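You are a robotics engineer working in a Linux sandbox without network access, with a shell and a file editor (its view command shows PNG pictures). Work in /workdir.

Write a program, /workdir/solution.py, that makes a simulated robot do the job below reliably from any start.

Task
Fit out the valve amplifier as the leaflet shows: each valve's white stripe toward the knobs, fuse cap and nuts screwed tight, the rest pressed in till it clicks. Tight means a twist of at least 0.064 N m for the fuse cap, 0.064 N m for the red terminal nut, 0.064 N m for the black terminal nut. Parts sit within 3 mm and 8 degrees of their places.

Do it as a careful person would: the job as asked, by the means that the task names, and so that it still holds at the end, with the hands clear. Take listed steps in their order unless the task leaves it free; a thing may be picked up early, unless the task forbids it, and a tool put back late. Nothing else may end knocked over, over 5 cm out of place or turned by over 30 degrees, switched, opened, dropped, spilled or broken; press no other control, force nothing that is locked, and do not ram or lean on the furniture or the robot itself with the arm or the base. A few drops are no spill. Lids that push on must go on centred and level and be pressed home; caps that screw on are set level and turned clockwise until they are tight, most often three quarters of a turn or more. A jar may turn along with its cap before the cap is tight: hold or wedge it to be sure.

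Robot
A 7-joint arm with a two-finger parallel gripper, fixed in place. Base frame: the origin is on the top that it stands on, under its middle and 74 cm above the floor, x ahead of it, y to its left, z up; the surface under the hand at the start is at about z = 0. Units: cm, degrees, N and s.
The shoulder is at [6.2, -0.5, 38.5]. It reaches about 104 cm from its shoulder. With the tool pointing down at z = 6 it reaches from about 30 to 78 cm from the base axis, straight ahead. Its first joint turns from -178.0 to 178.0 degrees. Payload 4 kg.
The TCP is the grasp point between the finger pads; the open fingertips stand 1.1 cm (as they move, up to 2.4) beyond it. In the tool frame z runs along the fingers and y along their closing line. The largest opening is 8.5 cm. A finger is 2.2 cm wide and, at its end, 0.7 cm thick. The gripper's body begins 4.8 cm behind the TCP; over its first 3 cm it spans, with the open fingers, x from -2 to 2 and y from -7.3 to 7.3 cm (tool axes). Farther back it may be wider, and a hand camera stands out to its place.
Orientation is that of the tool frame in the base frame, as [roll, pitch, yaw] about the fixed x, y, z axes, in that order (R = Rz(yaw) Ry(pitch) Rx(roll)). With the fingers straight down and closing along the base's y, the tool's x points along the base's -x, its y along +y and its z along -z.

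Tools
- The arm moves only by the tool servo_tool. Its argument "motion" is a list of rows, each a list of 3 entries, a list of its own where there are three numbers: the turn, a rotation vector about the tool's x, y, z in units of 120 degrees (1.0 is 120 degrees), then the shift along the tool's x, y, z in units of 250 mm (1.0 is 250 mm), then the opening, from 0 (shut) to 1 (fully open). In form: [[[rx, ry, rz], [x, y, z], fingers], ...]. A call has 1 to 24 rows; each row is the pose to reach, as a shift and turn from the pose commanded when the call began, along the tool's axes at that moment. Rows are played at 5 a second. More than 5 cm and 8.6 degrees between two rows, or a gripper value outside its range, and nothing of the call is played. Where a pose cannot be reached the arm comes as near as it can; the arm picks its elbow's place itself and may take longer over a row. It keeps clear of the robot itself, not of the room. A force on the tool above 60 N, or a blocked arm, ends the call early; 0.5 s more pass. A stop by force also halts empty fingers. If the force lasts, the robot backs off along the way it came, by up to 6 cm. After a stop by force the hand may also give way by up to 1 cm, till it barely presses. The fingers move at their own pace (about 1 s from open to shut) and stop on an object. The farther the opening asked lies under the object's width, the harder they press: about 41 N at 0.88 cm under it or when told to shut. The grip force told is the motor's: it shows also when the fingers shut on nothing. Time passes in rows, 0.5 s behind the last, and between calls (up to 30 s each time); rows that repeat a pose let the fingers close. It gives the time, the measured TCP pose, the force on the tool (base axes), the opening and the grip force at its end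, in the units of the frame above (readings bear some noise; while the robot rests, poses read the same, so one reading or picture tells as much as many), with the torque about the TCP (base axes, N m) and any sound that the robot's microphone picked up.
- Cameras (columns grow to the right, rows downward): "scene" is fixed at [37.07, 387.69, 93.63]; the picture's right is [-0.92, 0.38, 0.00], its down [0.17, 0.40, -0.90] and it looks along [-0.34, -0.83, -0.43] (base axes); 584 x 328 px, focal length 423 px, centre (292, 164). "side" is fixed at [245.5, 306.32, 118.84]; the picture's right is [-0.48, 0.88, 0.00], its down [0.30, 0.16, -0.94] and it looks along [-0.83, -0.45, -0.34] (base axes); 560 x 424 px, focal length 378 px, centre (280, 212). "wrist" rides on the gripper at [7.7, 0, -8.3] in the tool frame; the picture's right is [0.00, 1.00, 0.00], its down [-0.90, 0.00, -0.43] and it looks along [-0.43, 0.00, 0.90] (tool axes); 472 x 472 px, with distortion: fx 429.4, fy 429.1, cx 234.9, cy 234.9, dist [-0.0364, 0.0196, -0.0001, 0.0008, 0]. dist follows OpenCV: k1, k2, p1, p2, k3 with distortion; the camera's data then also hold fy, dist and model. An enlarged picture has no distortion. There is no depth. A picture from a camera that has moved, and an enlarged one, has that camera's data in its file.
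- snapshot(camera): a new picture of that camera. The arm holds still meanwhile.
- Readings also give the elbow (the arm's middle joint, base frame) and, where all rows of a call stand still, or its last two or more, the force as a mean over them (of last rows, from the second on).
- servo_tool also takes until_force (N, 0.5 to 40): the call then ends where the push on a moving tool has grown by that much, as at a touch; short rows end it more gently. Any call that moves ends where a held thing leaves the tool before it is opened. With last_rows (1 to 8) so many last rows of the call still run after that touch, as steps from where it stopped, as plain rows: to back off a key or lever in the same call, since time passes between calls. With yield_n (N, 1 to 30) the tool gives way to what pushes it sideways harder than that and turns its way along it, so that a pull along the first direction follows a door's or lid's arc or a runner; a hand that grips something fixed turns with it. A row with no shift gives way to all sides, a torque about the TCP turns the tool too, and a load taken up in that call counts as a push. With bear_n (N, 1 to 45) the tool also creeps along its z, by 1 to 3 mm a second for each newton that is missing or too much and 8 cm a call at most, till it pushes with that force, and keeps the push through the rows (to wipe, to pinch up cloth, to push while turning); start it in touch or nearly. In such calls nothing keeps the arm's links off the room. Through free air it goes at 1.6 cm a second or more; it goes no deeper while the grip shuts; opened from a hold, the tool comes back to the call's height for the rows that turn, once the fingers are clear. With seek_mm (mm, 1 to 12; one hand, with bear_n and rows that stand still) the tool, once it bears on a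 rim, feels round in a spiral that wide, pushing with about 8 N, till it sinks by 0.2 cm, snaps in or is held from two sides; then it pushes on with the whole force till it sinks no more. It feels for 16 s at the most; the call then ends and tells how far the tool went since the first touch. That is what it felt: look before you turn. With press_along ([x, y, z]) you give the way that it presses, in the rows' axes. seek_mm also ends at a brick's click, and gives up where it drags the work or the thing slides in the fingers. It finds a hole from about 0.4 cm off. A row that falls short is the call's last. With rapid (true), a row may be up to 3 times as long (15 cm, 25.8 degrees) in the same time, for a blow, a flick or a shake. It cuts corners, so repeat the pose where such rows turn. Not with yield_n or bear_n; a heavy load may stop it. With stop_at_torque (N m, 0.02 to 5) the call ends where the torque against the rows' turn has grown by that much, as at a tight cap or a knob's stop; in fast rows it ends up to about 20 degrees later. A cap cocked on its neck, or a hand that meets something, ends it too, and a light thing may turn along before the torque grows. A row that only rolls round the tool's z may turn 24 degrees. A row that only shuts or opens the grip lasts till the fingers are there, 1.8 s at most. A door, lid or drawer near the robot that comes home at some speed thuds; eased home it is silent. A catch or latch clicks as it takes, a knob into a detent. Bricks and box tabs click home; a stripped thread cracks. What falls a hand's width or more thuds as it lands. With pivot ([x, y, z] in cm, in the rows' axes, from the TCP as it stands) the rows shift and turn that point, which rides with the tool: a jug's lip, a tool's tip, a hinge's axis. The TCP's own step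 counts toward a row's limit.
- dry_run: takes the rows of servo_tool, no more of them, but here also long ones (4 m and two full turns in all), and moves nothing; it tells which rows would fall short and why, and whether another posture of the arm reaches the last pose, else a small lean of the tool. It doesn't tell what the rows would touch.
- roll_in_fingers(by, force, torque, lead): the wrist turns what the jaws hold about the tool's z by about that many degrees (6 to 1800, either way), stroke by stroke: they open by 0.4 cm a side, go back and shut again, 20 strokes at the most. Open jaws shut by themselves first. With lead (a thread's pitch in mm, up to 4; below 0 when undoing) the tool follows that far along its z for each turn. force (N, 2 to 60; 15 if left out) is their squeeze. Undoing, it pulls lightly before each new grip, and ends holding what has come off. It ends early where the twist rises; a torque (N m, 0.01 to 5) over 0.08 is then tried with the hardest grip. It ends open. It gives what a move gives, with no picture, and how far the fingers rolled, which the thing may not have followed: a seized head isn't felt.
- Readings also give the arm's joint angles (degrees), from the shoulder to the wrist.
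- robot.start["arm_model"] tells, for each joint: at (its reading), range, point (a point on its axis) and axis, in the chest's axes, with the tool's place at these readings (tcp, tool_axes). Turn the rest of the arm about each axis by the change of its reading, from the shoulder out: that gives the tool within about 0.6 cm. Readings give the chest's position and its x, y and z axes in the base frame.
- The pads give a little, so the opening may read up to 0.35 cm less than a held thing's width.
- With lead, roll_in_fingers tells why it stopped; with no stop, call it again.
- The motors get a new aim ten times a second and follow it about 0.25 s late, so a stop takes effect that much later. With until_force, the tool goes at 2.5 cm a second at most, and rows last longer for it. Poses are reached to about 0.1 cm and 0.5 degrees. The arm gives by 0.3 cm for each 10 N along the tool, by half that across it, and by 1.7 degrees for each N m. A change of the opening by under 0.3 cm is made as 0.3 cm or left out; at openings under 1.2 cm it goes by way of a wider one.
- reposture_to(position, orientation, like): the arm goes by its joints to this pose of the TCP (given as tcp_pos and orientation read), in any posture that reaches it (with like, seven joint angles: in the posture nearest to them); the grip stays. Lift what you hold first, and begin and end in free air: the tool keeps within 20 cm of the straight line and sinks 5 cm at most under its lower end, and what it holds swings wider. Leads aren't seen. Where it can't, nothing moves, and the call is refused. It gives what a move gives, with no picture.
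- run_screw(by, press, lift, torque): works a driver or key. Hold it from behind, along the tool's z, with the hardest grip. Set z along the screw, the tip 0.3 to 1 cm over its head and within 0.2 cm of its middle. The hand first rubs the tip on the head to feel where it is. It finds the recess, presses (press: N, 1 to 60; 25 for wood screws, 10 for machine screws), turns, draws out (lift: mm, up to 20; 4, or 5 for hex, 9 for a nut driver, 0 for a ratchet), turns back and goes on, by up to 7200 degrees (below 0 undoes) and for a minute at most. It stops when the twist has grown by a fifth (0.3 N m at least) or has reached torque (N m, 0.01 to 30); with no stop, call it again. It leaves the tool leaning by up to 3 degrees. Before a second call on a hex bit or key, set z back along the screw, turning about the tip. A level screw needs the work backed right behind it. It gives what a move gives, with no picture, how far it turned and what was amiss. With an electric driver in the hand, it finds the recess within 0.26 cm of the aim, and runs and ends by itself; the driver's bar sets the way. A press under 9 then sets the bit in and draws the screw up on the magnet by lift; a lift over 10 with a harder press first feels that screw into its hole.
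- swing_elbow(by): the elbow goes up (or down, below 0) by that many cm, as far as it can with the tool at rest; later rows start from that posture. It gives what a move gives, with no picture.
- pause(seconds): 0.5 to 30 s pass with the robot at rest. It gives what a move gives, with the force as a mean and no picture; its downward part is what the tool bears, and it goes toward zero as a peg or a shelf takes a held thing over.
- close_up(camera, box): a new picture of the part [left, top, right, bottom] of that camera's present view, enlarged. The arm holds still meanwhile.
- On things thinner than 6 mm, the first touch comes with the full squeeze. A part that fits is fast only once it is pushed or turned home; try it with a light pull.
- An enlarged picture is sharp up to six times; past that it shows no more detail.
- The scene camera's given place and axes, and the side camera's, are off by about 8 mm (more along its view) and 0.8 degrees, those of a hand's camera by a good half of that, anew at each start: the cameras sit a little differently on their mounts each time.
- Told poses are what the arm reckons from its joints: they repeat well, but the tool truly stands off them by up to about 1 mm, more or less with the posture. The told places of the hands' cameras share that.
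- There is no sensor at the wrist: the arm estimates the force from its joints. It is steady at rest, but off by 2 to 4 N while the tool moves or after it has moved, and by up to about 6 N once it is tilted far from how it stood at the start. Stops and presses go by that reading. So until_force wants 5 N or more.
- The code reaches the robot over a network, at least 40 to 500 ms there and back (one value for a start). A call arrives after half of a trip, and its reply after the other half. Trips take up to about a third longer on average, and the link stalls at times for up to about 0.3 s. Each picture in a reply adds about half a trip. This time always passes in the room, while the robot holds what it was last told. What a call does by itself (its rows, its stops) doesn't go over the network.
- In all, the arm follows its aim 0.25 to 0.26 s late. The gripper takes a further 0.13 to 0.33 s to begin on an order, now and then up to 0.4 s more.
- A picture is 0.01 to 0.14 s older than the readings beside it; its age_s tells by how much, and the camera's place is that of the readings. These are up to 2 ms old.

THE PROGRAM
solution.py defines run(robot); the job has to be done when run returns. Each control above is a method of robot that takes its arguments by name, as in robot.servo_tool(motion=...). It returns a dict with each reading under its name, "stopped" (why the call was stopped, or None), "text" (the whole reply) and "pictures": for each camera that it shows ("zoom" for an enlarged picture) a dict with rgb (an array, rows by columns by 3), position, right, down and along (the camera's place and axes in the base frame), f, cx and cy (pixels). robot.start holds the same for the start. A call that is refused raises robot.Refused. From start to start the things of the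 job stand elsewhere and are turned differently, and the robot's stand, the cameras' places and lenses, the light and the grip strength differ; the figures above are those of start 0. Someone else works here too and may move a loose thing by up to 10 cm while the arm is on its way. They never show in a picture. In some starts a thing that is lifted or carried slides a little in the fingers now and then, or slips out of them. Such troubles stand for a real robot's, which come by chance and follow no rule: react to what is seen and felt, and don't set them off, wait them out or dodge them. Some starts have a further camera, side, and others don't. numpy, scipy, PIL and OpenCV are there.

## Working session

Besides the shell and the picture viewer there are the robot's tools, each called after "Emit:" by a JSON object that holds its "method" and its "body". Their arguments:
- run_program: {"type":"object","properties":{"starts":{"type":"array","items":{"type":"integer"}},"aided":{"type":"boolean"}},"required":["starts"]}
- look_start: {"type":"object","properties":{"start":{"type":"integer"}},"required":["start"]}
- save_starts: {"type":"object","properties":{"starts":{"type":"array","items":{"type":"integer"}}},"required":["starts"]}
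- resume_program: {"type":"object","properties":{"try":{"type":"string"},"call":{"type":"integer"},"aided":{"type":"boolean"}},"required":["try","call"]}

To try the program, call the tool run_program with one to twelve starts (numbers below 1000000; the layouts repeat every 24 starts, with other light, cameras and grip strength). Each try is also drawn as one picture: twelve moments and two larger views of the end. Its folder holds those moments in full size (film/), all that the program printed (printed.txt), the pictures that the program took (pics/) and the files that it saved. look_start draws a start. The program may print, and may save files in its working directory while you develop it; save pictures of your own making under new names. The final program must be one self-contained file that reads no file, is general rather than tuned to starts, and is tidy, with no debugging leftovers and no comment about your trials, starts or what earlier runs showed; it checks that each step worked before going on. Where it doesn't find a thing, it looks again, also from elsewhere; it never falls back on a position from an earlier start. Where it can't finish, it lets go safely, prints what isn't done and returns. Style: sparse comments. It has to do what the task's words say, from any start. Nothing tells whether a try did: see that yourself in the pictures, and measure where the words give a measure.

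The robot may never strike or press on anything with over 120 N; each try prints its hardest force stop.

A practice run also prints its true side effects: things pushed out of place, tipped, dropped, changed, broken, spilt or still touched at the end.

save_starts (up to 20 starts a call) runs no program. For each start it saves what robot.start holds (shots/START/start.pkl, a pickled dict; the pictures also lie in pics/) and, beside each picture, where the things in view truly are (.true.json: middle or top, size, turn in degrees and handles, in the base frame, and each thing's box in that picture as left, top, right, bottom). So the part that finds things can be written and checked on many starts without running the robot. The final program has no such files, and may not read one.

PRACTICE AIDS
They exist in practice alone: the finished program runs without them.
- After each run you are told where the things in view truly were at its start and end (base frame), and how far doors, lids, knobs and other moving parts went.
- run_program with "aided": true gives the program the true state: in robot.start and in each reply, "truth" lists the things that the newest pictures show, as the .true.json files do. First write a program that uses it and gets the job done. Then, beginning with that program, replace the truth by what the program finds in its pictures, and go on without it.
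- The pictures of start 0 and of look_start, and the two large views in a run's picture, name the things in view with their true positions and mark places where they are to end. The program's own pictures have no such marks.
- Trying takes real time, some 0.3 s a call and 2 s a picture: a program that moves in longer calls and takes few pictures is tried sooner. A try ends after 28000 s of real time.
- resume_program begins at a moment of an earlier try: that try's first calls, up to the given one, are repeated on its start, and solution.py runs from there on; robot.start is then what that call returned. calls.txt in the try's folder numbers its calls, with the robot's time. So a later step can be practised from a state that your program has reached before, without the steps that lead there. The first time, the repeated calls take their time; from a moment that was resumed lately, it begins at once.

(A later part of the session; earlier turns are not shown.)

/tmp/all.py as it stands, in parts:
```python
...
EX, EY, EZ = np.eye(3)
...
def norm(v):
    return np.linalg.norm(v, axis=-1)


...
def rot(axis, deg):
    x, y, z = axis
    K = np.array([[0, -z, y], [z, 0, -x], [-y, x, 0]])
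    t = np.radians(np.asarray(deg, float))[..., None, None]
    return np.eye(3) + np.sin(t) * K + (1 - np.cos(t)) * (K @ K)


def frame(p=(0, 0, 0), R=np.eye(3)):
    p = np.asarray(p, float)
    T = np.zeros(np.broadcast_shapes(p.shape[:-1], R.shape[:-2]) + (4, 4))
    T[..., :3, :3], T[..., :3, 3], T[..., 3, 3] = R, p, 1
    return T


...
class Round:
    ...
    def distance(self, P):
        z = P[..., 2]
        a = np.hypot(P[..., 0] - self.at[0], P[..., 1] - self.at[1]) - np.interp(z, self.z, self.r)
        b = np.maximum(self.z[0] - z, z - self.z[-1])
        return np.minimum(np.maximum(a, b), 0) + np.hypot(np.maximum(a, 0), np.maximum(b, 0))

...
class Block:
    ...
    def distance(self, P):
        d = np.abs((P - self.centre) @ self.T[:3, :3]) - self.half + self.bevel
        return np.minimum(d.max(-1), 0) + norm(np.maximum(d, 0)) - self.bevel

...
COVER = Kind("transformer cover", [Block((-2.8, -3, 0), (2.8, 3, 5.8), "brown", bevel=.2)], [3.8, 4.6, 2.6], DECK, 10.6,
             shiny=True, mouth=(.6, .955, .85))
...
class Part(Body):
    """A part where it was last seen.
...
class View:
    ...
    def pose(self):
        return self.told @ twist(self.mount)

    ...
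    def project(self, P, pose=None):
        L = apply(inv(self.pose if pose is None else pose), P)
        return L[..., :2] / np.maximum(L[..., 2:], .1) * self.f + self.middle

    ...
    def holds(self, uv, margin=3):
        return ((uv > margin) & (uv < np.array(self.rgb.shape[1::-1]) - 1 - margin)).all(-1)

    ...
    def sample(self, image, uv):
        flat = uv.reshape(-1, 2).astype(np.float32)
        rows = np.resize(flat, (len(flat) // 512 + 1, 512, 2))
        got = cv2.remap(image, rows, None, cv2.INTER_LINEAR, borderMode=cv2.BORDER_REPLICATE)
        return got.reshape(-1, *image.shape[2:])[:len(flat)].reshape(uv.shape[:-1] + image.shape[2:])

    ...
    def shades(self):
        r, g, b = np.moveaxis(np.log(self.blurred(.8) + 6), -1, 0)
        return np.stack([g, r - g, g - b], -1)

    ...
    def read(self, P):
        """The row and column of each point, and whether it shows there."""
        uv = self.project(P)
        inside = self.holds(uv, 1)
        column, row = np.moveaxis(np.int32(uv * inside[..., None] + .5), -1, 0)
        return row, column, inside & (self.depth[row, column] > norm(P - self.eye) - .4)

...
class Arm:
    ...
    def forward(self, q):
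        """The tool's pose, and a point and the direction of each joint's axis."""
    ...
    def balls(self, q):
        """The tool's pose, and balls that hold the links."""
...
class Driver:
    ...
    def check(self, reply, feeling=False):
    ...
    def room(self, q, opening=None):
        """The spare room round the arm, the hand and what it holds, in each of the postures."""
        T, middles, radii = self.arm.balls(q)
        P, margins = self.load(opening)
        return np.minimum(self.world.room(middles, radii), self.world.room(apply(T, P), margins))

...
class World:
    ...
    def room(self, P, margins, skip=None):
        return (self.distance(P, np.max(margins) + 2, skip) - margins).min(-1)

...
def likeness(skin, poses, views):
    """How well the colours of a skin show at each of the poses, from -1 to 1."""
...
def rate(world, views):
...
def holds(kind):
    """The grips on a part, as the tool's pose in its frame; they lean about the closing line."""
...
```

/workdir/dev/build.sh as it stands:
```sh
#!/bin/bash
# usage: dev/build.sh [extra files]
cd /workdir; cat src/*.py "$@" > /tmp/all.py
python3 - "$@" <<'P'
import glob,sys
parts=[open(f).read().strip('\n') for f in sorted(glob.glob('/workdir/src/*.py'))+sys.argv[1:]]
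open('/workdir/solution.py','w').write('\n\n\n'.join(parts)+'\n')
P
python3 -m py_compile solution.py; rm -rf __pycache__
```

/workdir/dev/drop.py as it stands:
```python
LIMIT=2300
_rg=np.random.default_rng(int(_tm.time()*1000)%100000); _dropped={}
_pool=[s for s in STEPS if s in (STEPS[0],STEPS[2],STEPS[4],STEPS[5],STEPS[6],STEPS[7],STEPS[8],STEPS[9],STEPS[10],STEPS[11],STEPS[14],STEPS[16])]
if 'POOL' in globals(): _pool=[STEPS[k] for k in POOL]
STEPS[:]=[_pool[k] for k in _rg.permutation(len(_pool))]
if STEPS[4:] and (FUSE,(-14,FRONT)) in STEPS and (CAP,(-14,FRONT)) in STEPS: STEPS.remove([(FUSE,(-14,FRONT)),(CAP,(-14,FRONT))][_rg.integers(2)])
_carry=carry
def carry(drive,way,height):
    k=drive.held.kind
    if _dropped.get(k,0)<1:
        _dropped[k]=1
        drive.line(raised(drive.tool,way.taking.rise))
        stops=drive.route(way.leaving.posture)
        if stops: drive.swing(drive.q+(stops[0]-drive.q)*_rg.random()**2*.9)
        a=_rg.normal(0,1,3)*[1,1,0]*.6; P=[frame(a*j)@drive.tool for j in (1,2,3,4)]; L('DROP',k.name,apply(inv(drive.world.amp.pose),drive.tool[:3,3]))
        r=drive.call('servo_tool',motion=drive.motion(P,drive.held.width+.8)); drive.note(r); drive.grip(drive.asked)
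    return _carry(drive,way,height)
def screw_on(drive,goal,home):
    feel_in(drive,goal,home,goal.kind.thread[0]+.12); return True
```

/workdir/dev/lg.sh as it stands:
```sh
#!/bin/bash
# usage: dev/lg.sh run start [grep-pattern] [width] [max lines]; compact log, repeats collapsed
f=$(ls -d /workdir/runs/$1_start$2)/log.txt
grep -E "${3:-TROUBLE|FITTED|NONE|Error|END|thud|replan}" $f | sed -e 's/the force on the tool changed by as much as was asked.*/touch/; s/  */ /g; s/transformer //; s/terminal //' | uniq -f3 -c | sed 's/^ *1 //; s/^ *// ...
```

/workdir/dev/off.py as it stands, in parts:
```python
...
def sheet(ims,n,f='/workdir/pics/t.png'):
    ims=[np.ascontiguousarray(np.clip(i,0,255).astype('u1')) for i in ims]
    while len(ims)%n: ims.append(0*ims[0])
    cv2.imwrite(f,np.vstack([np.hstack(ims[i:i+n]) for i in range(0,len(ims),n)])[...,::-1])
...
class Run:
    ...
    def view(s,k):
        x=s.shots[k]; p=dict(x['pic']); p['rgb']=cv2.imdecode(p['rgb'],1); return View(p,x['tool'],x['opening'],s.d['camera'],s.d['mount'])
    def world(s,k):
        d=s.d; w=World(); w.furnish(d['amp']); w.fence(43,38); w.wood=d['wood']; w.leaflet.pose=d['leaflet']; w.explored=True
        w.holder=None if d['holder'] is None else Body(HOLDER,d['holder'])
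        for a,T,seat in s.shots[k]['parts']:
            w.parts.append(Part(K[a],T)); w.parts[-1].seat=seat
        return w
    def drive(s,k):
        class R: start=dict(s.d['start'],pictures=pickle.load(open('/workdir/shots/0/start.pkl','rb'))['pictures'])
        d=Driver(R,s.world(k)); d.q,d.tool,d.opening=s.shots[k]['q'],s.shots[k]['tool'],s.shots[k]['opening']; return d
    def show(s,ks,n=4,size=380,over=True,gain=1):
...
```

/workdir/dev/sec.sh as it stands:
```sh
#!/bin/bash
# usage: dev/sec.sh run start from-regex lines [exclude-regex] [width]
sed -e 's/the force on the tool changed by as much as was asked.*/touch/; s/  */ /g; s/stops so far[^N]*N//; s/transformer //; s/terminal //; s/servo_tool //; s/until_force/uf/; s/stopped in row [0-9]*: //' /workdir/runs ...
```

```bash
cd /workdir
for s in 48 49; do echo == $s; dev/lg.sh 030 $s 'DROP|TROUBLE|FITTED|EXAMINE|Error|END|mouth' 125 90 | grep -v 'slipped out' | sed 's/^\[[0-9]* c[0-9]* /[/; s/ score [0-9.]*//; s/ yaw.*//; s/EXAMINE/EX/; s/ True dz.*//'; done
```

```text
== 48
[p28] EX small valve [62.52 18.83 1.45] err [-0.03 -0. 0.02] tilt 91.1 90
[p30] DROP small valve [-52.34 -14.8 16.79]
[p33] EX small valve [66.01 29.48 1.45] err [-0.04 0.01 0.03] tilt 90.9 90
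[p38] EX small valve [43.85 38.19 3.73] err [ 0.05 -0.07 0.01] tilt 0.0 0
[p43] FITTED small valve
[p45] EX large knob [ 7.46 -40.3 0.92] err [-0.09 0.03 0.01] tilt 0.0 0
[p47] DROP large knob [18.31 10.48 16.07]
[p50] mouth large knob [4.02 0. ] 1
[p50] EX large knob [ 21.8 -30.76 0.92] err [-0.06 -0.06 -0.01] tilt 180.0 180
[p51] TROUBLE the large knob has moved
[p53] mouth large knob [4.2 0. ] 1
[p53] EX large knob [ 21.74 -30.56 0.89] err [-0.05 -0.03 -0.01] tilt 180.0 180
[p54] TROUBLE the large knob has moved
[p56] mouth large knob [4.29 0. ] 1
[p56] EX large knob [ 21.75 -30.53 0.89] err [-0.03 -0.02 -0.01] tilt 180.0 180
[p57] TROUBLE the large knob has moved
[p59] mouth large knob [4.24 0. ] 1
[p59] EX large knob [ 21.77 -30.52 0.89] err [-0.04 -0.02 0.02] tilt 180.0 180
[p64] mouth large knob [3.47 0. ] 1
[p64] EX large knob [43.8 38.23 1.8 ] err [-0.06 0.06 -0.05] tilt 90.0 90
[p70] FITTED large knob
[p72] EX cover [ 15.19 -35.34 2.9 ] err [-0.04 -0.01 -0.01] tilt 0.0 0
[p74] DROP cover [20.61 13.19 18.35]
[p77] mouth cover [ 0. -0.01 0. 0.23 0. 0. ] 4
[p78] mouth cover [0. 0.07 0.23 0.23 0. 0.15] 2
[p79] mouth cover [ 0. 0.04 0.23 0.23 -0.02 0.15] 1
[p79] EX cover [ 26.7 -29.77 2.9 ] err [0.01 0.02 0. ] tilt 0.0 0
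[p86] FITTED cover
[p90] EX large valve [65.72 12.68 5.85] err [-0.06 -0.01 -0.03] tilt 0.0 0
[p92] DROP large valve [-41.32 11.36 21.8 ]
[p95] EX large valve [73.05 23.08 2.13] err [ 0.02 -0.04 0.1 ] tilt 85.6 86
[p96] TROUBLE something is in the way
[p98] EX large valve [51.85 19.81 2.13] err [-0.01 -0.07 -0. ] tilt 85.8 86
[p105] EX large valve [42.49 36.76 5.89] err [-0.06 0.02 -0.05] tilt 0.0 0
[p110] FITTED large valve
[p112] mouth valve shield [2.27 0. ] 1
[p112] EX valve shield [35.68 18.75 2.05] err [ 0.02 -0.07 -0.05] tilt 90.0 90
[p114] DROP valve shield [-21.94 -13.91 19.69]
[p135] mouth valve shield [0. 2.29] 1
[p135] EX valve shield [21.27 4. 2.05] err [ 0.04 -0.05 -0. ] tilt 90.0 90
[p140] mouth valve shield [2.33 0. ] 1
[p140] EX valve shield [43.86 24. 2.06] err [-0.01 -0.03 -0.07] tilt 90.0 90
[p145] FITTED valve shield
[p147] EX black nut [ 18.6 -54.05 0.85] err [-0.01 0. -0.02] tilt 0.0 0
[p149] DROP black nut [34.6 23.4 16.78]
[p170] mouth black nut [0. 3.96] 1
[p170] EX black nut [ 34.69 -49.48 0.85] err [ 0.04 -0.02 -0.04] tilt 180.0 180
[p175] mouth black nut [0. 0.03] 1
[p175] EX black nut [46.73 32.5 1.02] err [ 0.03 0.01 -0.07] tilt 90.0 90
[p180] mouth black nut [0. 0.14] 1
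[p180] EX black nut [42.45 39.6 0.9 ] err [-0.04 -0.03 -0.03] tilt 0.0 0
[p185] mouth black nut [0. 0.08] 1
[p185] EX black nut [43.82 24.05 0.83] err [-0.03 -0.07 -0.02] tilt 0.0 0
[p190] mouth black nut [0. 0.02] 1
[p190] EX black nut [46.74 32.57 0.9 ] err [ 0.05 -0.03 -0.05] tilt 0.0 0
[p195] mouth black nut [0. 0.1] 1
[p195] EX black nut [43.88 24.04 0.86] err [ 0. -0.03 -0.01] tilt 0.0 0
[p200] mouth black nut [0. 0.1] 1
[p200] EX black nut [46.7 32.52 0.86] err [-0.03 -0.01 -0.02] tilt 0.0 0
[p205] mouth black nut [0. 0.09] 1
[p205] EX black nut [43.89 24.11 0.88] err [ 0.03 -0. -0.01] tilt 0.0 0
[p210] mouth black nut [0. 0.] 1
[p210] EX black nut [46.72 32.53 0.88] err [0.05 0.02 0. ] tilt 0.0 0
[p215] mouth black nut [0. 0.11] 1
[p215] EX black nut [43.79 24.01 0.87] err [-0.01 0.02 -0. ] tilt 0.0 0
[p220] mouth black nut [0. 0.06] 1
[p220] EX black nut [46.69 32.5 0.86] err [0.01 0.02 0. ] tilt 0.0 0
[p223] END
== 49
[p28] mouth valve shield [2.44 0. ] 1
[p28] EX valve shield [55.41 50.78 2.05] err [ 0.04 -0.05 -0.05] tilt 90.0 90
[p30] DROP valve shield [-33.76 25.07 20.31]
[p33] mouth valve shield [0.06 0. ] 1
[p33] EX valve shield [64.52 68.73 2.05] err [ 0.06 0.01 -0.06] tilt 90.0 90
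[p38] FITTED valve shield
[p40] EX fuse cap [ 19.05 -14.62 1.15] err [-0.03 -0.02 -0.02] tilt 0.0 0
[p42] DROP fuse cap [ 33.58 -11.11 17.22]
[p63] mouth fuse cap [ 0. -0.01] 1
[p63] EX fuse cap [ 21.33 -18.5 1.15] err [-0.03 -0.05 -0.02] tilt 0.0 0
[p68] FITTED fuse cap
[p70] EX small knob [15.14 4.04 0.9 ] err [ 0.03 -0.01 0.04] tilt 0.0 0
[p72] DROP small knob [ 13.29 -13.82 16.26]
[p93] mouth small knob [0. 0.23] 1
[p93] EX small knob [-4.23 32.41 0.9 ] err [ 0.03 -0.02 0.03] tilt 90.0 90
[p98] mouth small knob [3.16 0. ] 1
[p98] EX small knob [ 6.91 44.91 1.2 ] err [0.03 0.02 0.01] tilt 90.0 90
[p103] mouth small knob [ 0. -0.] 1
[p103] EX small knob [ 4.94 52.98 0.89] err [ 0.03 -0.04 0.06] tilt 0.0 0
[p108] FITTED small knob
[p110] EX large valve [29.63 48.13 2.13] err [ 0.07 -0.04 0.12] tilt 85.5 86
[p112] DROP large valve [-30.33 17.22 20.99]
[p115] EX large valve [ 6.99 44.93 5.68] NONE
[p118] EX large valve [ 7.05 45.48 2.13] err [0.03 0.03 0.08] tilt 85.4 86
[p123] EX large valve [ 6.94 45.04 5.81] err [-0.04 0.02 -0.06] tilt 0.0 0
[p129] EX large valve [ 4.95 52.99 5.85] err [-0. 0.03 -0.02] tilt 0.0 0
[p134] FITTED large valve
[p136] EX red nut [23.31 -8.89 0.85] err [-0.06 0.06 -0.01] tilt 0.0 0
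[p138] DROP red nut [18.78 -4.43 18.84]
[p141] mouth red nut [0. 4.34] 1
[p141] EX red nut [25. -2.34 0.85] err [ 0.02 -0.01 -0.04] tilt 180.0 180
[p143] EX small valve [30.61 -8.48 4.2 ] NONE
[p143] TROUBLE no way to grip the red nut
[p145] mouth red nut [4.18 0. ] 1
[p145] EX red nut [25.02 -2.31 0.86] err [-0.02 -0.01 -0.06] tilt 180.0 180
[p150] mouth red nut [3.32 0. ] 1
[p150] EX red nut [ 6.92 45. 0.91] err [-0.01 -0.05 -0.02] tilt 90.0 90
[p155] mouth red nut [0. 0.11] 1
[p155] EX red nut [ 6.95 45. 0.93] err [0.02 0.01 0.01] tilt 0.0 0
[p160] FITTED red nut
[p162] EX capacitor [45.43 -0.35 1.76] err [-0. -0.16 -0.02] tilt 90.0 90
[p164] DROP capacitor [-14.26 1.65 16.66]
[p167] EX capacitor [23.2 40.33 1.76] err [ 0.06 -0.04 0.03] tilt 90.0 90
[p172] EX capacitor [ 6.93 44.99 2.98] err [ 0.01 -0.06 -0.05] tilt 0.0 0
[p177] FITTED capacitor
[p179] EX lamp lens [23.76 37.26 0.75] err [ 0.03 0.01 -0. ] tilt 0.0 0
[p181] DROP lamp lens [-17.5 -7.04 16.1 ]
[p184] mouth lamp lens [ 0. -0.17] 1
[p184] EX lamp lens [32.8 41.8 0.75] err [ 0. -0. -0.02] tilt 0.0 0
[p189] FITTED lamp lens
[p191] mouth black nut [0. 0.11] 1
[p191] EX black nut [ 34.65 -16.07 0.85] err [-0.02 -0.03 -0. ] tilt 0.0 0
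[p193] DROP black nut [34.45 3.61 16.44]
[p196] mouth black nut [0. 0.] 2
[p197] mouth black nut [0.43 0. ] 1
[p197] EX black nut [ 33.17 -15.13 0.85] err [-0.03 -0.02 -0.04] tilt 90.0 90
[p198] TROUBLE stopped in row 3: the arm was blocked (upper arm on something outside); the commanded pose is now th
[p200] mouth black nut [0. 0.57] 1
[p200] EX black nut [ 33.16 -15.09 0.96] err [-0.02 0.01 -0.01] tilt 90.0 90
[p202] TROUBLE stopped in row 2: the arm was blocked (upper arm on something outside); the commanded pose is now th
[p204] mouth black nut [0. 0.51] 1
[p204] EX black nut [ 33.97 -13.96 1.01] err [ 0.03 -0.05 -0.03] tilt 90.0 90
[p205] TROUBLE stopped in row 2: the arm was blocked (upper arm on something outside); the commanded pose is now th
[p207] mouth black nut [0.15 0. ] 1
[p207] EX black nut [ 33.96 -14.07 0.97] err [ 0.03 -0.04 -0.05] tilt 90.0 90
[p212] mouth black nut [3.25 0. ] 1
[p212] EX black nut [ 6.9 44.93 0.98] err [-0.07 0.03 -0.04] tilt 90.0 90
[p217] mouth black nut [3.47 0. ] 1
[p217] EX black nut [ 6.95 44.98 0.95] err [-0.03 0.02 0.05] tilt 90.0 90
[p222] mouth black nut [2.97 0. ] 1
[p222] EX black nut [ 6.94 44.93 0.91] err [-0.02 0.05 0.07] tilt 90.0 90
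[p227] mouth black nut [2.99 0. ] 1
[p227] EX black nut [ 6.94 44.99 0.93] err [-0. 0. 0.05] tilt 90.0 90
[p232] mouth black nut [3.01 0. ] 1
[p232] EX black nut [ 6.94 44.9 0.94] err [-0.04 0.01 0.05] tilt 90.0 90
[p237] mouth black nut [3.39 0. ] 1
[p237] EX black nut [ 6.93 44.88 0.93] err [-0.05 -0.02 0.04] tilt 90.0 90
[p242] mouth black nut [3.05 0. ] 1
[p242] EX black nut [ 7.03 44.91 0.96] err [-0. 0.03 0.05] tilt 90.0 90
[p245] END
```

```bash
cd /workdir; cat > dev/ev.sh <<'E'
#!/bin/bash
# usage: dev/ev.sh run start [tail n] [pattern]
grep -E "${4:-DROP|TROUBLE|FITTED|EXAMINE|Error|END|SLID}" /workdir/runs/$1_start$2/log.txt | sed 's/  */ /g; s/^\[[0-9]* c[0-9]* /[/; s/ score [0-9.]*//; s/ yaw.*//; s/EXAMINE/EX/; s/ True dz.*//; s/transformer //; s/terminal //; s/; the commanded.*//; s/stopped in row [0-9]*: //; s/ err \[ *-\?0\.[01]\?[0-9]\? *-\?0\.[01]\?[0-9]\? *-\?0\.[01]\?[0-9]\? *\]//; s/\(\.[0-9]\)[0-9]/\1/g' | tail -${3:-30} | cut -c1-140
E
chmod +x dev/ev.sh; for s in 51 53 54 56; do echo == $s; dev/ev.sh 030 $s 42 | grep -v 'slipped out'; tail -3 runs/030_start$s/printed.txt | grep Stopped; done
```

```text
== 51
[p45] EX red nut [ 19.4 -42.9 0.8] tilt 0.0 0
[p47] DROP red nut [28.5 18.9 17.7]
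[p50] EX red nut [ 19.8 -42.8 0.8] tilt 0.0 0
[p55] FITTED red nut
[p57] EX large knob [ 10.2 -44.6 0.9 ] tilt 0.0 0
[p59] EX large knob [ 7.5 -37.0 0.9] tilt 0.0 0
[p61] DROP large knob [34.3 6. 16.4]
[p82] EX large knob [ 10.2 -34.9 0.9] tilt 0.0 0
[p86] TROUBLE the force on the tool passed its limit at 121 N (the readings are from after the stop)
[p87] TROUBLE the force on the tool passed its limit at 116 N (the readings are from after the stop)
[p88] TROUBLE the force on the tool passed its limit at 60 N (the readings are from after the stop)
[p90] FITTED large knob
[p92] EX fuse cap [ -0.6 -36.6 1.1] tilt 0.0 0
[p94] DROP fuse cap [39.6 -0.5 16.6]
[p97] EX fuse cap [ 1.7 -41.4 1.1 ] tilt 90.0 90
[p99] EX small knob [ 10.2 -44.5 0.9] tilt 0.0 0
[p101] DROP small knob [35.3 13.4 18.1]
[p104] EX fuse cap [ 1.6 -41.6 1.1] tilt 90.0 90
[p104] TROUBLE no way to grip the fuse cap
[p106] EX fuse cap [ 1.7 -41.6 1.1] tilt 90.0 90
[p106] TROUBLE no way to grip the fuse cap
[p108] EX fuse cap [ 1.6 -41.6 1.1] tilt 90.0 90
[p108] TROUBLE no way to grip the fuse cap
[p110] EX fuse cap [ 1.7 -41.6 1.1] tilt 90.0 90
[p110] TROUBLE no way to grip the fuse cap
[p112] EX fuse cap [ 1.6 -41.6 1.1] tilt 90.0 90
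[p112] TROUBLE no way to grip the fuse cap
[p114] EX fuse cap [ 1.7 -41.6 1.1] tilt 90.0 90
[p114] TROUBLE no way to grip the fuse cap
[p116] EX fuse cap [ 1.6 -41.6 1.1 ] tilt 90.0 90
[p116] TROUBLE no way to grip the fuse cap
[p118] EX fuse cap [ 1.7 -41.6 1.1] tilt 90.0 90
[p118] TROUBLE no way to grip the fuse cap
[p120] EX fuse cap [ 1.7 -41.7 1.1] tilt 90.0 90
[p120] TROUBLE no way to grip the fuse cap
[p122] EX fuse cap [ 1.6 -41.6 1.1] tilt 90.0 90
[p122] TROUBLE no way to grip the fuse cap
[p122] END
== 53
[p36] DROP red nut [26.9 6.8 17.0]
[p39] EX red nut [ 32.9 -11.0 0.8] tilt 90.0 90
[p44] EX red nut [ 8.9 39.9 0.9] tilt 90.0 90
[p49] EX red nut [ 8.9 39.8 0.9] tilt 90.0 90
[p54] EX red nut [16.8 52. 0.9] tilt 90.0 90
[p59] FITTED red nut
[p61] EX valve shield [25.2 40.7 2.0] tilt 90.0 90
[p63] DROP valve shield [-26.5 -2.8 20.7]
[p66] EX valve shield [10.5 46.2 2.0] tilt 90.0 90
[p71] EX valve shield [18.9 46.0 4.8] tilt 0.0 0
[p75] TROUBLE the valve shield isn't fast
[p76] inhand SLID [-0.0 0.3 -1.3] 0.3 0.0 367 err [ 0.0 -0. -1.4] tilt 0.1 0
[p79] EX valve shield [ 8.9 39.9 4.8] tilt 0.0 0
[p84] FITTED valve shield
[p86] EX small knob [ 20.7 -27.0 0.9 ] tilt 0.0 0
[p88] DROP small knob [38.9 -6.6 15.8 ]
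[p109] EX small knob [ 23.6 -26.3 0.9 ] tilt 0.0 0
[p114] FITTED small knob
[p116] EX large knob [ 31.4 -21.7 0.9] tilt 0.0 0
[p118] DROP large knob [29.9 2.8 16.7]
[p121] EX large knob [ 36.4 -14.7 0.9] tilt 180.0 180
[p126] EX large knob [ 8.9 40.0 1.6] tilt 90.0 90
[p131] FITTED large knob
[p133] EX cover [ 49.3 -14.8 2.9 ] tilt 0.0 0
[p135] DROP cover [ 5.8 17.5 18.3]
[p157] TROUBLE no free way there
[p160] TROUBLE no free way there
[p163] TROUBLE no free way there
[p166] TROUBLE no free way there
[p169] TROUBLE no free way there
[p172] TROUBLE no free way there
[p175] TROUBLE no free way there
[p178] TROUBLE no free way there
[p181] TROUBLE no free way there
[p184] TROUBLE no free way there
[p187] TROUBLE no free way there
[p187] END
== 54
[p28] EX fuse [50.5 1.9 1.6 ] tilt 0.0 0
[p30] DROP fuse [-21.2 1.0 18.4 ]
[p33] EX fuse [45.9 5.0 0.3 ] tilt 90.0 90
[p34] TROUBLE the grip on the fuse failed
[p36] EX fuse [45.9 5.1 0.3] tilt 90.0 90
[p37] TROUBLE the grip on the fuse failed
[p39] EX fuse [46. 5.0 0.3 ] tilt 90.0 90
[p40] TROUBLE the grip on the fuse failed
[p42] EX fuse [46. 5.0 0.3] tilt 90.0 90
[p43] TROUBLE the grip on the fuse failed
[p45] EX fuse [45.9 5.0 0.3] tilt 90.0 90
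[p46] TROUBLE the grip on the fuse failed
[p48] EX fuse [46. 5.0 0.2] tilt 90.0 90
[p49] TROUBLE the grip on the fuse failed
[p51] EX fuse [46.0 5.0 0.2] tilt 90.0 90
[p52] TROUBLE the grip on the fuse failed
[p54] EX fuse [46.0 5.0 0.2] tilt 90.0 90
[p55] TROUBLE the grip on the fuse failed
[p57] EX fuse [46.0 5.0 0.2] tilt 90.0 90
[p58] TROUBLE the grip on the fuse failed
[p60] EX fuse [46.0 5.1 0.2] tilt 90.0 90
[p61] TROUBLE the grip on the fuse failed
[p63] EX fuse [46.0 5.1 0.3] tilt 90.0 90
[p64] TROUBLE the grip on the fuse failed
[p64] END
== 56
[p28] EX red nut [ 21.0 -19.6 0.8] tilt 0.0 0
[p30] DROP red nut [13.3 -6.2 15.7]
[p34] EX red nut [12.7 3.9 0.8] tilt 90.0 90
[p34] TROUBLE no way to grip the red nut
[p36] EX red nut [12.5 4.1 1. ] tilt 90.0 90
[p36] TROUBLE no way to grip the red nut
[p38] EX red nut [12.5 4.0 0.9] tilt 90.0 90
[p38] TROUBLE no way to grip the red nut
[p40] EX red nut [12.5 4.0 0.9] tilt 90.0 90
[p40] TROUBLE no way to grip the red nut
[p42] EX red nut [12.5 4.0 0.9] tilt 90.0 90
[p42] TROUBLE no way to grip the red nut
[p44] EX red nut [12.5 4.0 0.9] tilt 90.0 90
[p44] TROUBLE no way to grip the red nut
[p46] EX red nut [12.5 4.0 0.9] tilt 90.0 90
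[p46] TROUBLE no way to grip the red nut
[p48] EX red nut [12.5 4.0 0.9] tilt 90.0 90
[p48] TROUBLE no way to grip the red nut
[p50] EX red nut [12.5 4.0 0.9] tilt 90.0 90
[p50] TROUBLE no way to grip the red nut
[p52] EX red nut [12.5 4.0 0.9] tilt 90.0 90
[p52] TROUBLE no way to grip the red nut
[p54] EX red nut [12.5 4.0 0.9] tilt 90.0 90
[p54] TROUBLE no way to grip the red nut
[p54] END
```

```bash
cd /workdir; dev/sec.sh 030 51 'p82\] EXAMINE' 26 'stripe|refit' 175; echo; dev/sec.sh 030 53 'p74\] *felt' 12 'stripe|refit' 120;  dev/sec.sh 030 53 'p135\] DROP' 9 'stripe' 150; dev/sec.sh 030 54 'p33\] EXAM' 6 'stripe' 150;  dev/sec.sh 030 49 'p197\] EXAM' 6 'stripe' 200
```

```text
[c272 p82] EXAMINE large knob [ 10.27 -34.97 0.92] score 1.0 err [-0.07 -0.02 0.05] tilt 0.0 0 yaw -0.0 -76.0 False
[c272 p82] plan 3.5 goal [25.8 -1.36 5.91] 0 hold [0.53 0. 2.87] lean 10/9 open 2.2 2.2
[c284 p84] took w 3.4 3.38
[c288 p85] inhand [0. 0. 0.] 0.74 0.74 322 err [ 0.01 -0.06 0.02] tilt 0.2 1 yaw 15.1 -60.0
[c289 p86] amp shift [-0.05 0.04 -0. ]
[c293 p86] {'uf': 7} [26.26, -1.32, 8.86] F [3.8, -1.0, 1.1] w 3.4 touch
[c293 p86] felt in [ 0.04 -0. 0.02] F [ 3.8 -1. 1.1] 
[c294 p86] press large knob 8.85 7.3 
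[c295 p86] press large knob 8.83 19.5 
[c296 p86] press large knob 8.81 26.7 
[c297 p86] press large knob 8.56 28.4 
[c298 p86] press large knob 8.32 29.1 
[c299 p86] press large knob 8.13 29.3 
[c300 p86] {} [26.12, -1.37, 8.21] F [6.7, -3.0, -5.7] w 3.4 the force on the tool passed its limit at 121 N (the readings are from after the stop); the commanded pose is now 
[c300 p86] TROUBLE the force on the tool passed its limit at 121 N (the readings are from after the stop); the commanded pose is now the measured one
[c301 p86] {} [26.1, -1.36, 8.07] F [3.0, -0.8, -0.5] w 3.77 the force on the tool passed its limit at 78 N (the readings are from after the stop); the commanded pose is now t
[c301 p86] STEP large knob (-3.3, -6.8)
[c301 p86] plan 2.7 goal [25.8 -1.36 5.91] 0 hold [0.6 0. 2.84] lean 17/17 open 2.2 2.2
[c313 p87] took w 3.4 3.38
[c314 p87] press large knob 8.74 5.1 
[c315 p87] press large knob 8.73 14.1 
[c316 p87] press large knob 8.72 20.3 
[c317 p87] press large knob 8.62 27.5 
[c318 p87] press large knob 8.43 29.0 
[c319 p87] {} [26.49, -1.36, 8.46] F [0.8, 1.2, 1.7] w 3.36 the force on the tool passed its limit at 116 N (the readings are from after the stop); the commanded pose is now t
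[c319 p87] TROUBLE the force on the tool passed its limit at 116 N (the readings are from after the stop); the commanded pose is now the measured one

[c571 p135] DROP cover [ 5.87 17.58 18.38]
[c573 p135] TROUBLE the cover slipped out
[c613 p154] STEP cover (-12.5, 6.2)
[c619 p156] refit cover 0.5 share 0.82 err [ 0.04 -0.01 -0. ] tilt 0.7 0 yaw -4.9 -5.0
[c619 p156] refit cover 0.15 share 0.8 err [ 0.06 -0.03 0.01] tilt 0.0 0 yaw -4.8 -5.0
[c619 p156] refit cover 0.5 share 0.56 err [0.48 0.06 0.26] tilt 4.1 0 yaw 85.0 -5.0
[c619 p156] refit cover 0.5 share 0.82 err [ 0.04 -0.01 -0. ] tilt 0.7 0 yaw -4.9 -5.0
[c619 p156] refit cover 0.15 share 0.8 err [ 0.06 -0.03 0.01] tilt 0.0 0 yaw -4.8 -5.0
[c619 p156] refit cover 0.5 share 0.56 err [0.48 0.06 0.26] tilt 4.1 0 yaw 85.0 -5.0
[c83 p33] EXAMINE fuse [45.9 5.02 0.3 ] score 0.67 err [-0.04 -0.06 0.03] tilt 90.0 90 yaw -123.2 -124.0 False
[c83 p33] plan 11.6 goal [51.64 29.81 0.3 ] 90 hold [2.61 0. 2.75] lean 0/0 open 1.2 2.2
[c87 p34] refit fuse 0.2 share 0.98 err [-0.02 0. 0.03] tilt 90.0 90 yaw -123.9 -124.0
[c95 p34] TROUBLE the grip on the fuse failed
[c96 p34] {} [45.01, 5.8, 9.07] F [1.4, -0.8, 1.1] w 0.0 the held thing left the tool; the commanded pose is now the measured one
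[c96 p34] STEP fuse (-14, -6.8)
[c841 p197] EXAMINE black nut [ 33.17 -15.13 0.85] score 0.95 err [-0.03 -0.02 -0.04] tilt 90.0 90 yaw 57.2 57.0 False
[c841 p197] plan 2.2 goal [ 7.79 44.96 0.94] 90 hold [2.29 0. 0.93] lean 0/0 open 2.2 2.2
[c845 p198] refit black nut 0.2 share 0.99 err [-0.04 0.01 -0.04] tilt 90.0 90 yaw 57.4 57.0
[c849 p198] {'uf': 10} [34.08, -15.18, 3.88] F [-0.6, -0.8, -1.1] w 4.14 the upper arm leant on something, up to 65 N the arm was blocked (upper arm on something outside); the commanded pose is now th
[c849 p198] TROUBLE the arm was blocked (upper arm on something outside); the commanded pose is now the measured one
[c850 p198] {} [33.96, -15.22, 17.76] F [-0.3, -1.8, -1.4] w 4.14 the upper arm leant on something, up to 12 N
```

```bash
cd /workdir; export OMP_NUM_THREADS=1 OPENBLAS_NUM_THREADS=1; grep -h "press \|felt in" runs/030_start53/log.txt | grep -A9 -m2 "felt" | tail -0; grep "press valve shield" runs/030_start53/log.txt | sed 's/.*shield//' | tr '\n' ';'; echo; for s in 48 49 53; do grep "press large knob" runs/030_start$s/log.txt | sed 's/.*knob//' | tr '\n' ';'; echo; done; grep -h "press large knob" runs/028_start3[35]/log.txt | sed 's/.*knob//' | tr '\n' ';'; grep -h -i "large knob" runs/030_start51/log.txt | grep FITT; cat > /tmp/a.py <<'E'
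exec(open('/workdir/dev/off.py').read())
R=Run('030_start49')
for k in (197,201,204,207):
    d=R.drive(k); T,m,r=d.arm.balls(d.q[None]); _,P,_=d.arm.forward(d.q[None]); print(d.q,'elbow',P[0,3],'room',(d.world.distance(m[0],12)-r))
R=Run('030_start53'); print([(a[:9],T[:3,3].round().tolist()) for a,T,s in R.shots[156]['parts'] if 'cover' in a or not s and norm(T[:3,3]-[45,5,0])<15]); d=R.drive(156); print(d.room(d.q[None]),d.tool[:3,3])
R=Run('030_start51'); R.show([84,85,86,87],4,330,False,1.3)
E
python3 /tmp/a.py;  dev/sec.sh 030 53 'p156\] *mouth' 4 'stripe|refit' 150
```

```text
 13.75 5.0 ; 13.74 16.6 ; 13.64 21.2 ; 13.35 20.9 ; 13.09 23.9 ; 12.84 24.3 ; 12.59 23.1 ; 12.29 23.0 ; 14.25 9.9 ; 14.24 15.6 ; 14.24 21.6 ; 14.2 29.4 ; 13.79 25.5 snap;
 8.6 15.6 ; 8.46 17.7 snap;

 8.65 12.8 ; 8.63 17.5 ; 8.54 20.3 snap;
 8.78 7.9 ; 8.77 14.0 ; 8.77 20.3 ; 8.65 26.4 snap; 8.74 9.8 ; 8.73 15.1 ; 8.73 20.6 ; 8.61 27.3 snap;[612 c358 p90] FITTED large knob True dz 0.0 err [-0.   -0.06  0.12] tilt 0.0 0 yaw -135.1 -75.0
[-25.7  46.7   4.8 132.4 -73.    3.6  69.2] elbow [ 33.41 -13.77  67.29] room [3.96 3.68 3.4  3.12 6.   6.   4.73 0.44 5.   3.51 2.17]
[ -18.7   50.6   13.3  132.3 -102.8   10.   -82.5] elbow [ 36.73 -10.96  65.06] room [6.   5.48 4.7  3.92 6.   6.   4.8  3.23 5.   5.21 1.08]
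[-25.1  46.6   2.6 132.6 -73.9   2.2  71.3] elbow [ 33.5  -13.45  67.36] room [4.44 4.32 4.21 4.09 6.   6.   4.73 0.7  5.   4.58 3.38]
[ -17.4   47.1   12.5  132.3  -83.4    9.1 -100.1] elbow [35.36 -9.76 67.01] room [6.   6.   5.7  4.85 6.   6.   4.74 4.4  5.   5.07 2.95]
[('capacitor', [47.0, -0.0, 2.0]), ('large kno', [47.0, 8.0, 2.0]), ('transform', [22.0, -19.0, 0.0])]
[2.] [ 30.01 -13.49  13.  ]
[c619 p156] mouth cover [0. 0.01 0. 0. 0. 0.2 ] 4
[c621 p157] mouth cover [0. 0.02 0.28 0. 0. 0.23] 3
[c621 p157] TROUBLE no free way there
[c622 p157] STEP cover (-12.5, 6.2)
```

View /workdir/pics/t.png

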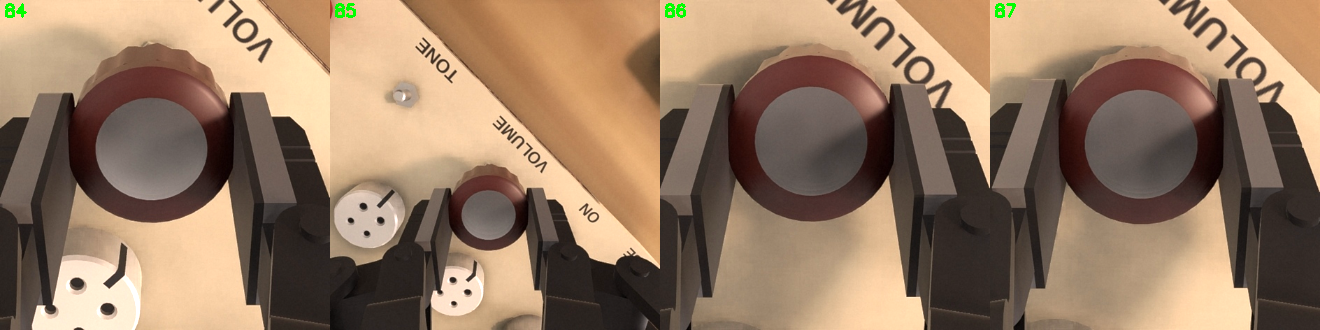

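```bash
cd /workdir; export OMP_NUM_THREADS=1 OPENBLAS_NUM_THREADS=1; grep -E "^ *(84[2-9]|85[0-9]) " runs/030_start49/calls.txt | cut -c1-150 | head -9; dev/sec.sh 030 49 'p200\] EXAM' 8 'stripe|refit' 170; ls runs/030_start49/film | head -20 | tr '\n' ' '; ls shots/1/pics 2>/dev/null; grep -h "upper arm" runs/02[38]*/log.txt | cut -c1-170 | head -4
```

```text
842 1865.5 s servo_tool
843 1870.2 s reposture_to
844 1875.8 s servo_tool
845 1875.9 s close_up
846 1877.3 s servo_tool
847 1878.2 s servo_tool
848 1879.2 s servo_tool
849 1881.1 s servo_tool
850 1883.0 s servo_tool
[c856 p200] EXAMINE black nut [ 33.16 -15.09 0.96] score 1.22 err [-0.02 0.01 -0.01] tilt 90.0 90 yaw 57.0 57.0 False
[c856 p200] plan 2.8 goal [ 7.79 44.96 0.94] 90 hold [-2.04 0. 0.93] lean 0/0 open 2.2 2.2
[c870 p202] took w 1.86 1.89
[c871 p202] {} [33.8, -14.6, 6.26] F [2.7, 2.1, 1.5] w 1.86 the upper arm leant on something, up to 62 N the arm was blocked (upper arm on something outside); the command
[c871 p202] TROUBLE the arm was blocked (upper arm on something outside); the commanded pose is now the measured one
[c872 p202] {} [34.37, -13.77, 6.57] F [3.1, 6.3, 1.7] w 1.86 the upper arm leant on something, up to 57 N the arm was blocked (upper arm on something outside); the comma
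[c873 p202] {'uf': 6} [34.07, -14.01, 3.09] F [0.2, -1.3, 0.5] w 1.86 the upper arm leant on something, up to 26 N touch
[c875 p202] STEP black nut (13.8, -6.8)
00_0s.png 01_69s.png 02_124s.png 03_237s.png 04_381s.png 05_603s.png 06_848s.png 07_1101s.png 08_1360s.png 09_1673s.png 10_2083s.png 11_2521s.png 000_scene.json
000_scene.png
000_scene.true.json
000_side.json
000_side.png
000_side.true.json
000_wrist.json
000_wrist.png
000_wrist.true.json
[1439 c751 p109]      servo_tool {} [14.59, -13.7, 9.61] F [-4.4, -3.2, 0.6] w 1.87 the upper arm leant on something, up to 66 N hardest press of base, trunk or arm so fa
[1439 c751 p109] TROUBLE stopped in row 4: the arm was blocked (upper arm on something outside); the commanded pose is now the measured one
[1441 c752 p109]      servo_tool {} [14.79, -13.46, 10.86] F [2.6, -1.6, -24.5] w 1.87 the upper arm leant on something, up to 37 N hardest press of base, trunk or arm so
[1445 c754 p110]      reposture_to {} [14.66, -13.47, 10.64] F [-3.5, -1.5, -19.9] w 1.87 the upper arm leant on something, up to 39 N hardest press of base, trunk or arm
```

```bash
cd /workdir; export OMP_NUM_THREADS=1 OPENBLAS_NUM_THREADS=1; python3 - <<'E'
import cv2,glob
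f=sorted(glob.glob('/workdir/runs/030_start49/film/*')); ims=[cv2.imread(x) for x in f]; print([i.shape for i in ims][-4:])
cv2.imwrite('/workdir/pics/t.png',cv2.resize(ims[9],None,fx=1.6,fy=1.6))
E
```

```text
[(400, 640, 3), (400, 640, 3), (400, 640, 3), (400, 640, 3)]
```

View /workdir/pics/t.png

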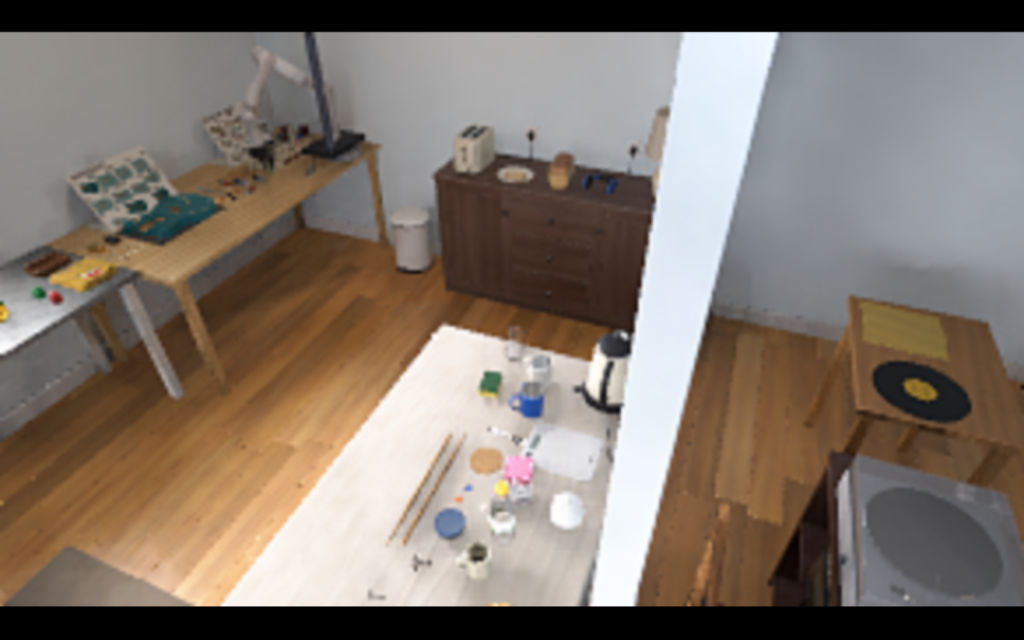

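```bash
cd /workdir; export OMP_NUM_THREADS=1 OPENBLAS_NUM_THREADS=1; cat > /tmp/a.py <<'E'
exec(open('/workdir/dev/off.py').read())
R=Run('030_start53'); w=R.world(135); w.tumbled={COVER}; p=Part(COVER,frame((45.3,6.2,0),rot(EZ,-78))); ims=[]
V=[R.view(k) for k in range(135,154)]; rate(w,V); print(likeness(COVER.skin,p.pose[None],V))
for v in V:
    uv=v.project(p.middle)
    if v.holds(uv,20): ims.append(cv2.resize(cv2.getRectSubPix(v.rgb,(130,130),tuple(uv)),(260,260))); print(likeness(COVER.skin,p.pose[None],[v]),v.sample(v.shades(),v.project(p.middle+2.9*EZ))-w.wood)
R=Run('030_start54'); ims+=[cv2.resize(R.view(k).rgb,(260,260)) for k in (33,)]
sheet(ims,5)
E
python3 /tmp/a.py; grep -E "^ *(8[7-9]|9[0-6]) " runs/030_start54/calls.txt | wc -l
```

```text
[0.1]
[0.19] [-0.84  0.28 -0.26]
[0.29] [-0.82  0.3  -0.27]
[-0.53] [-0.58  0.2  -0.28]
[0.06] [-0.32 -0.   -0.28]
10
```

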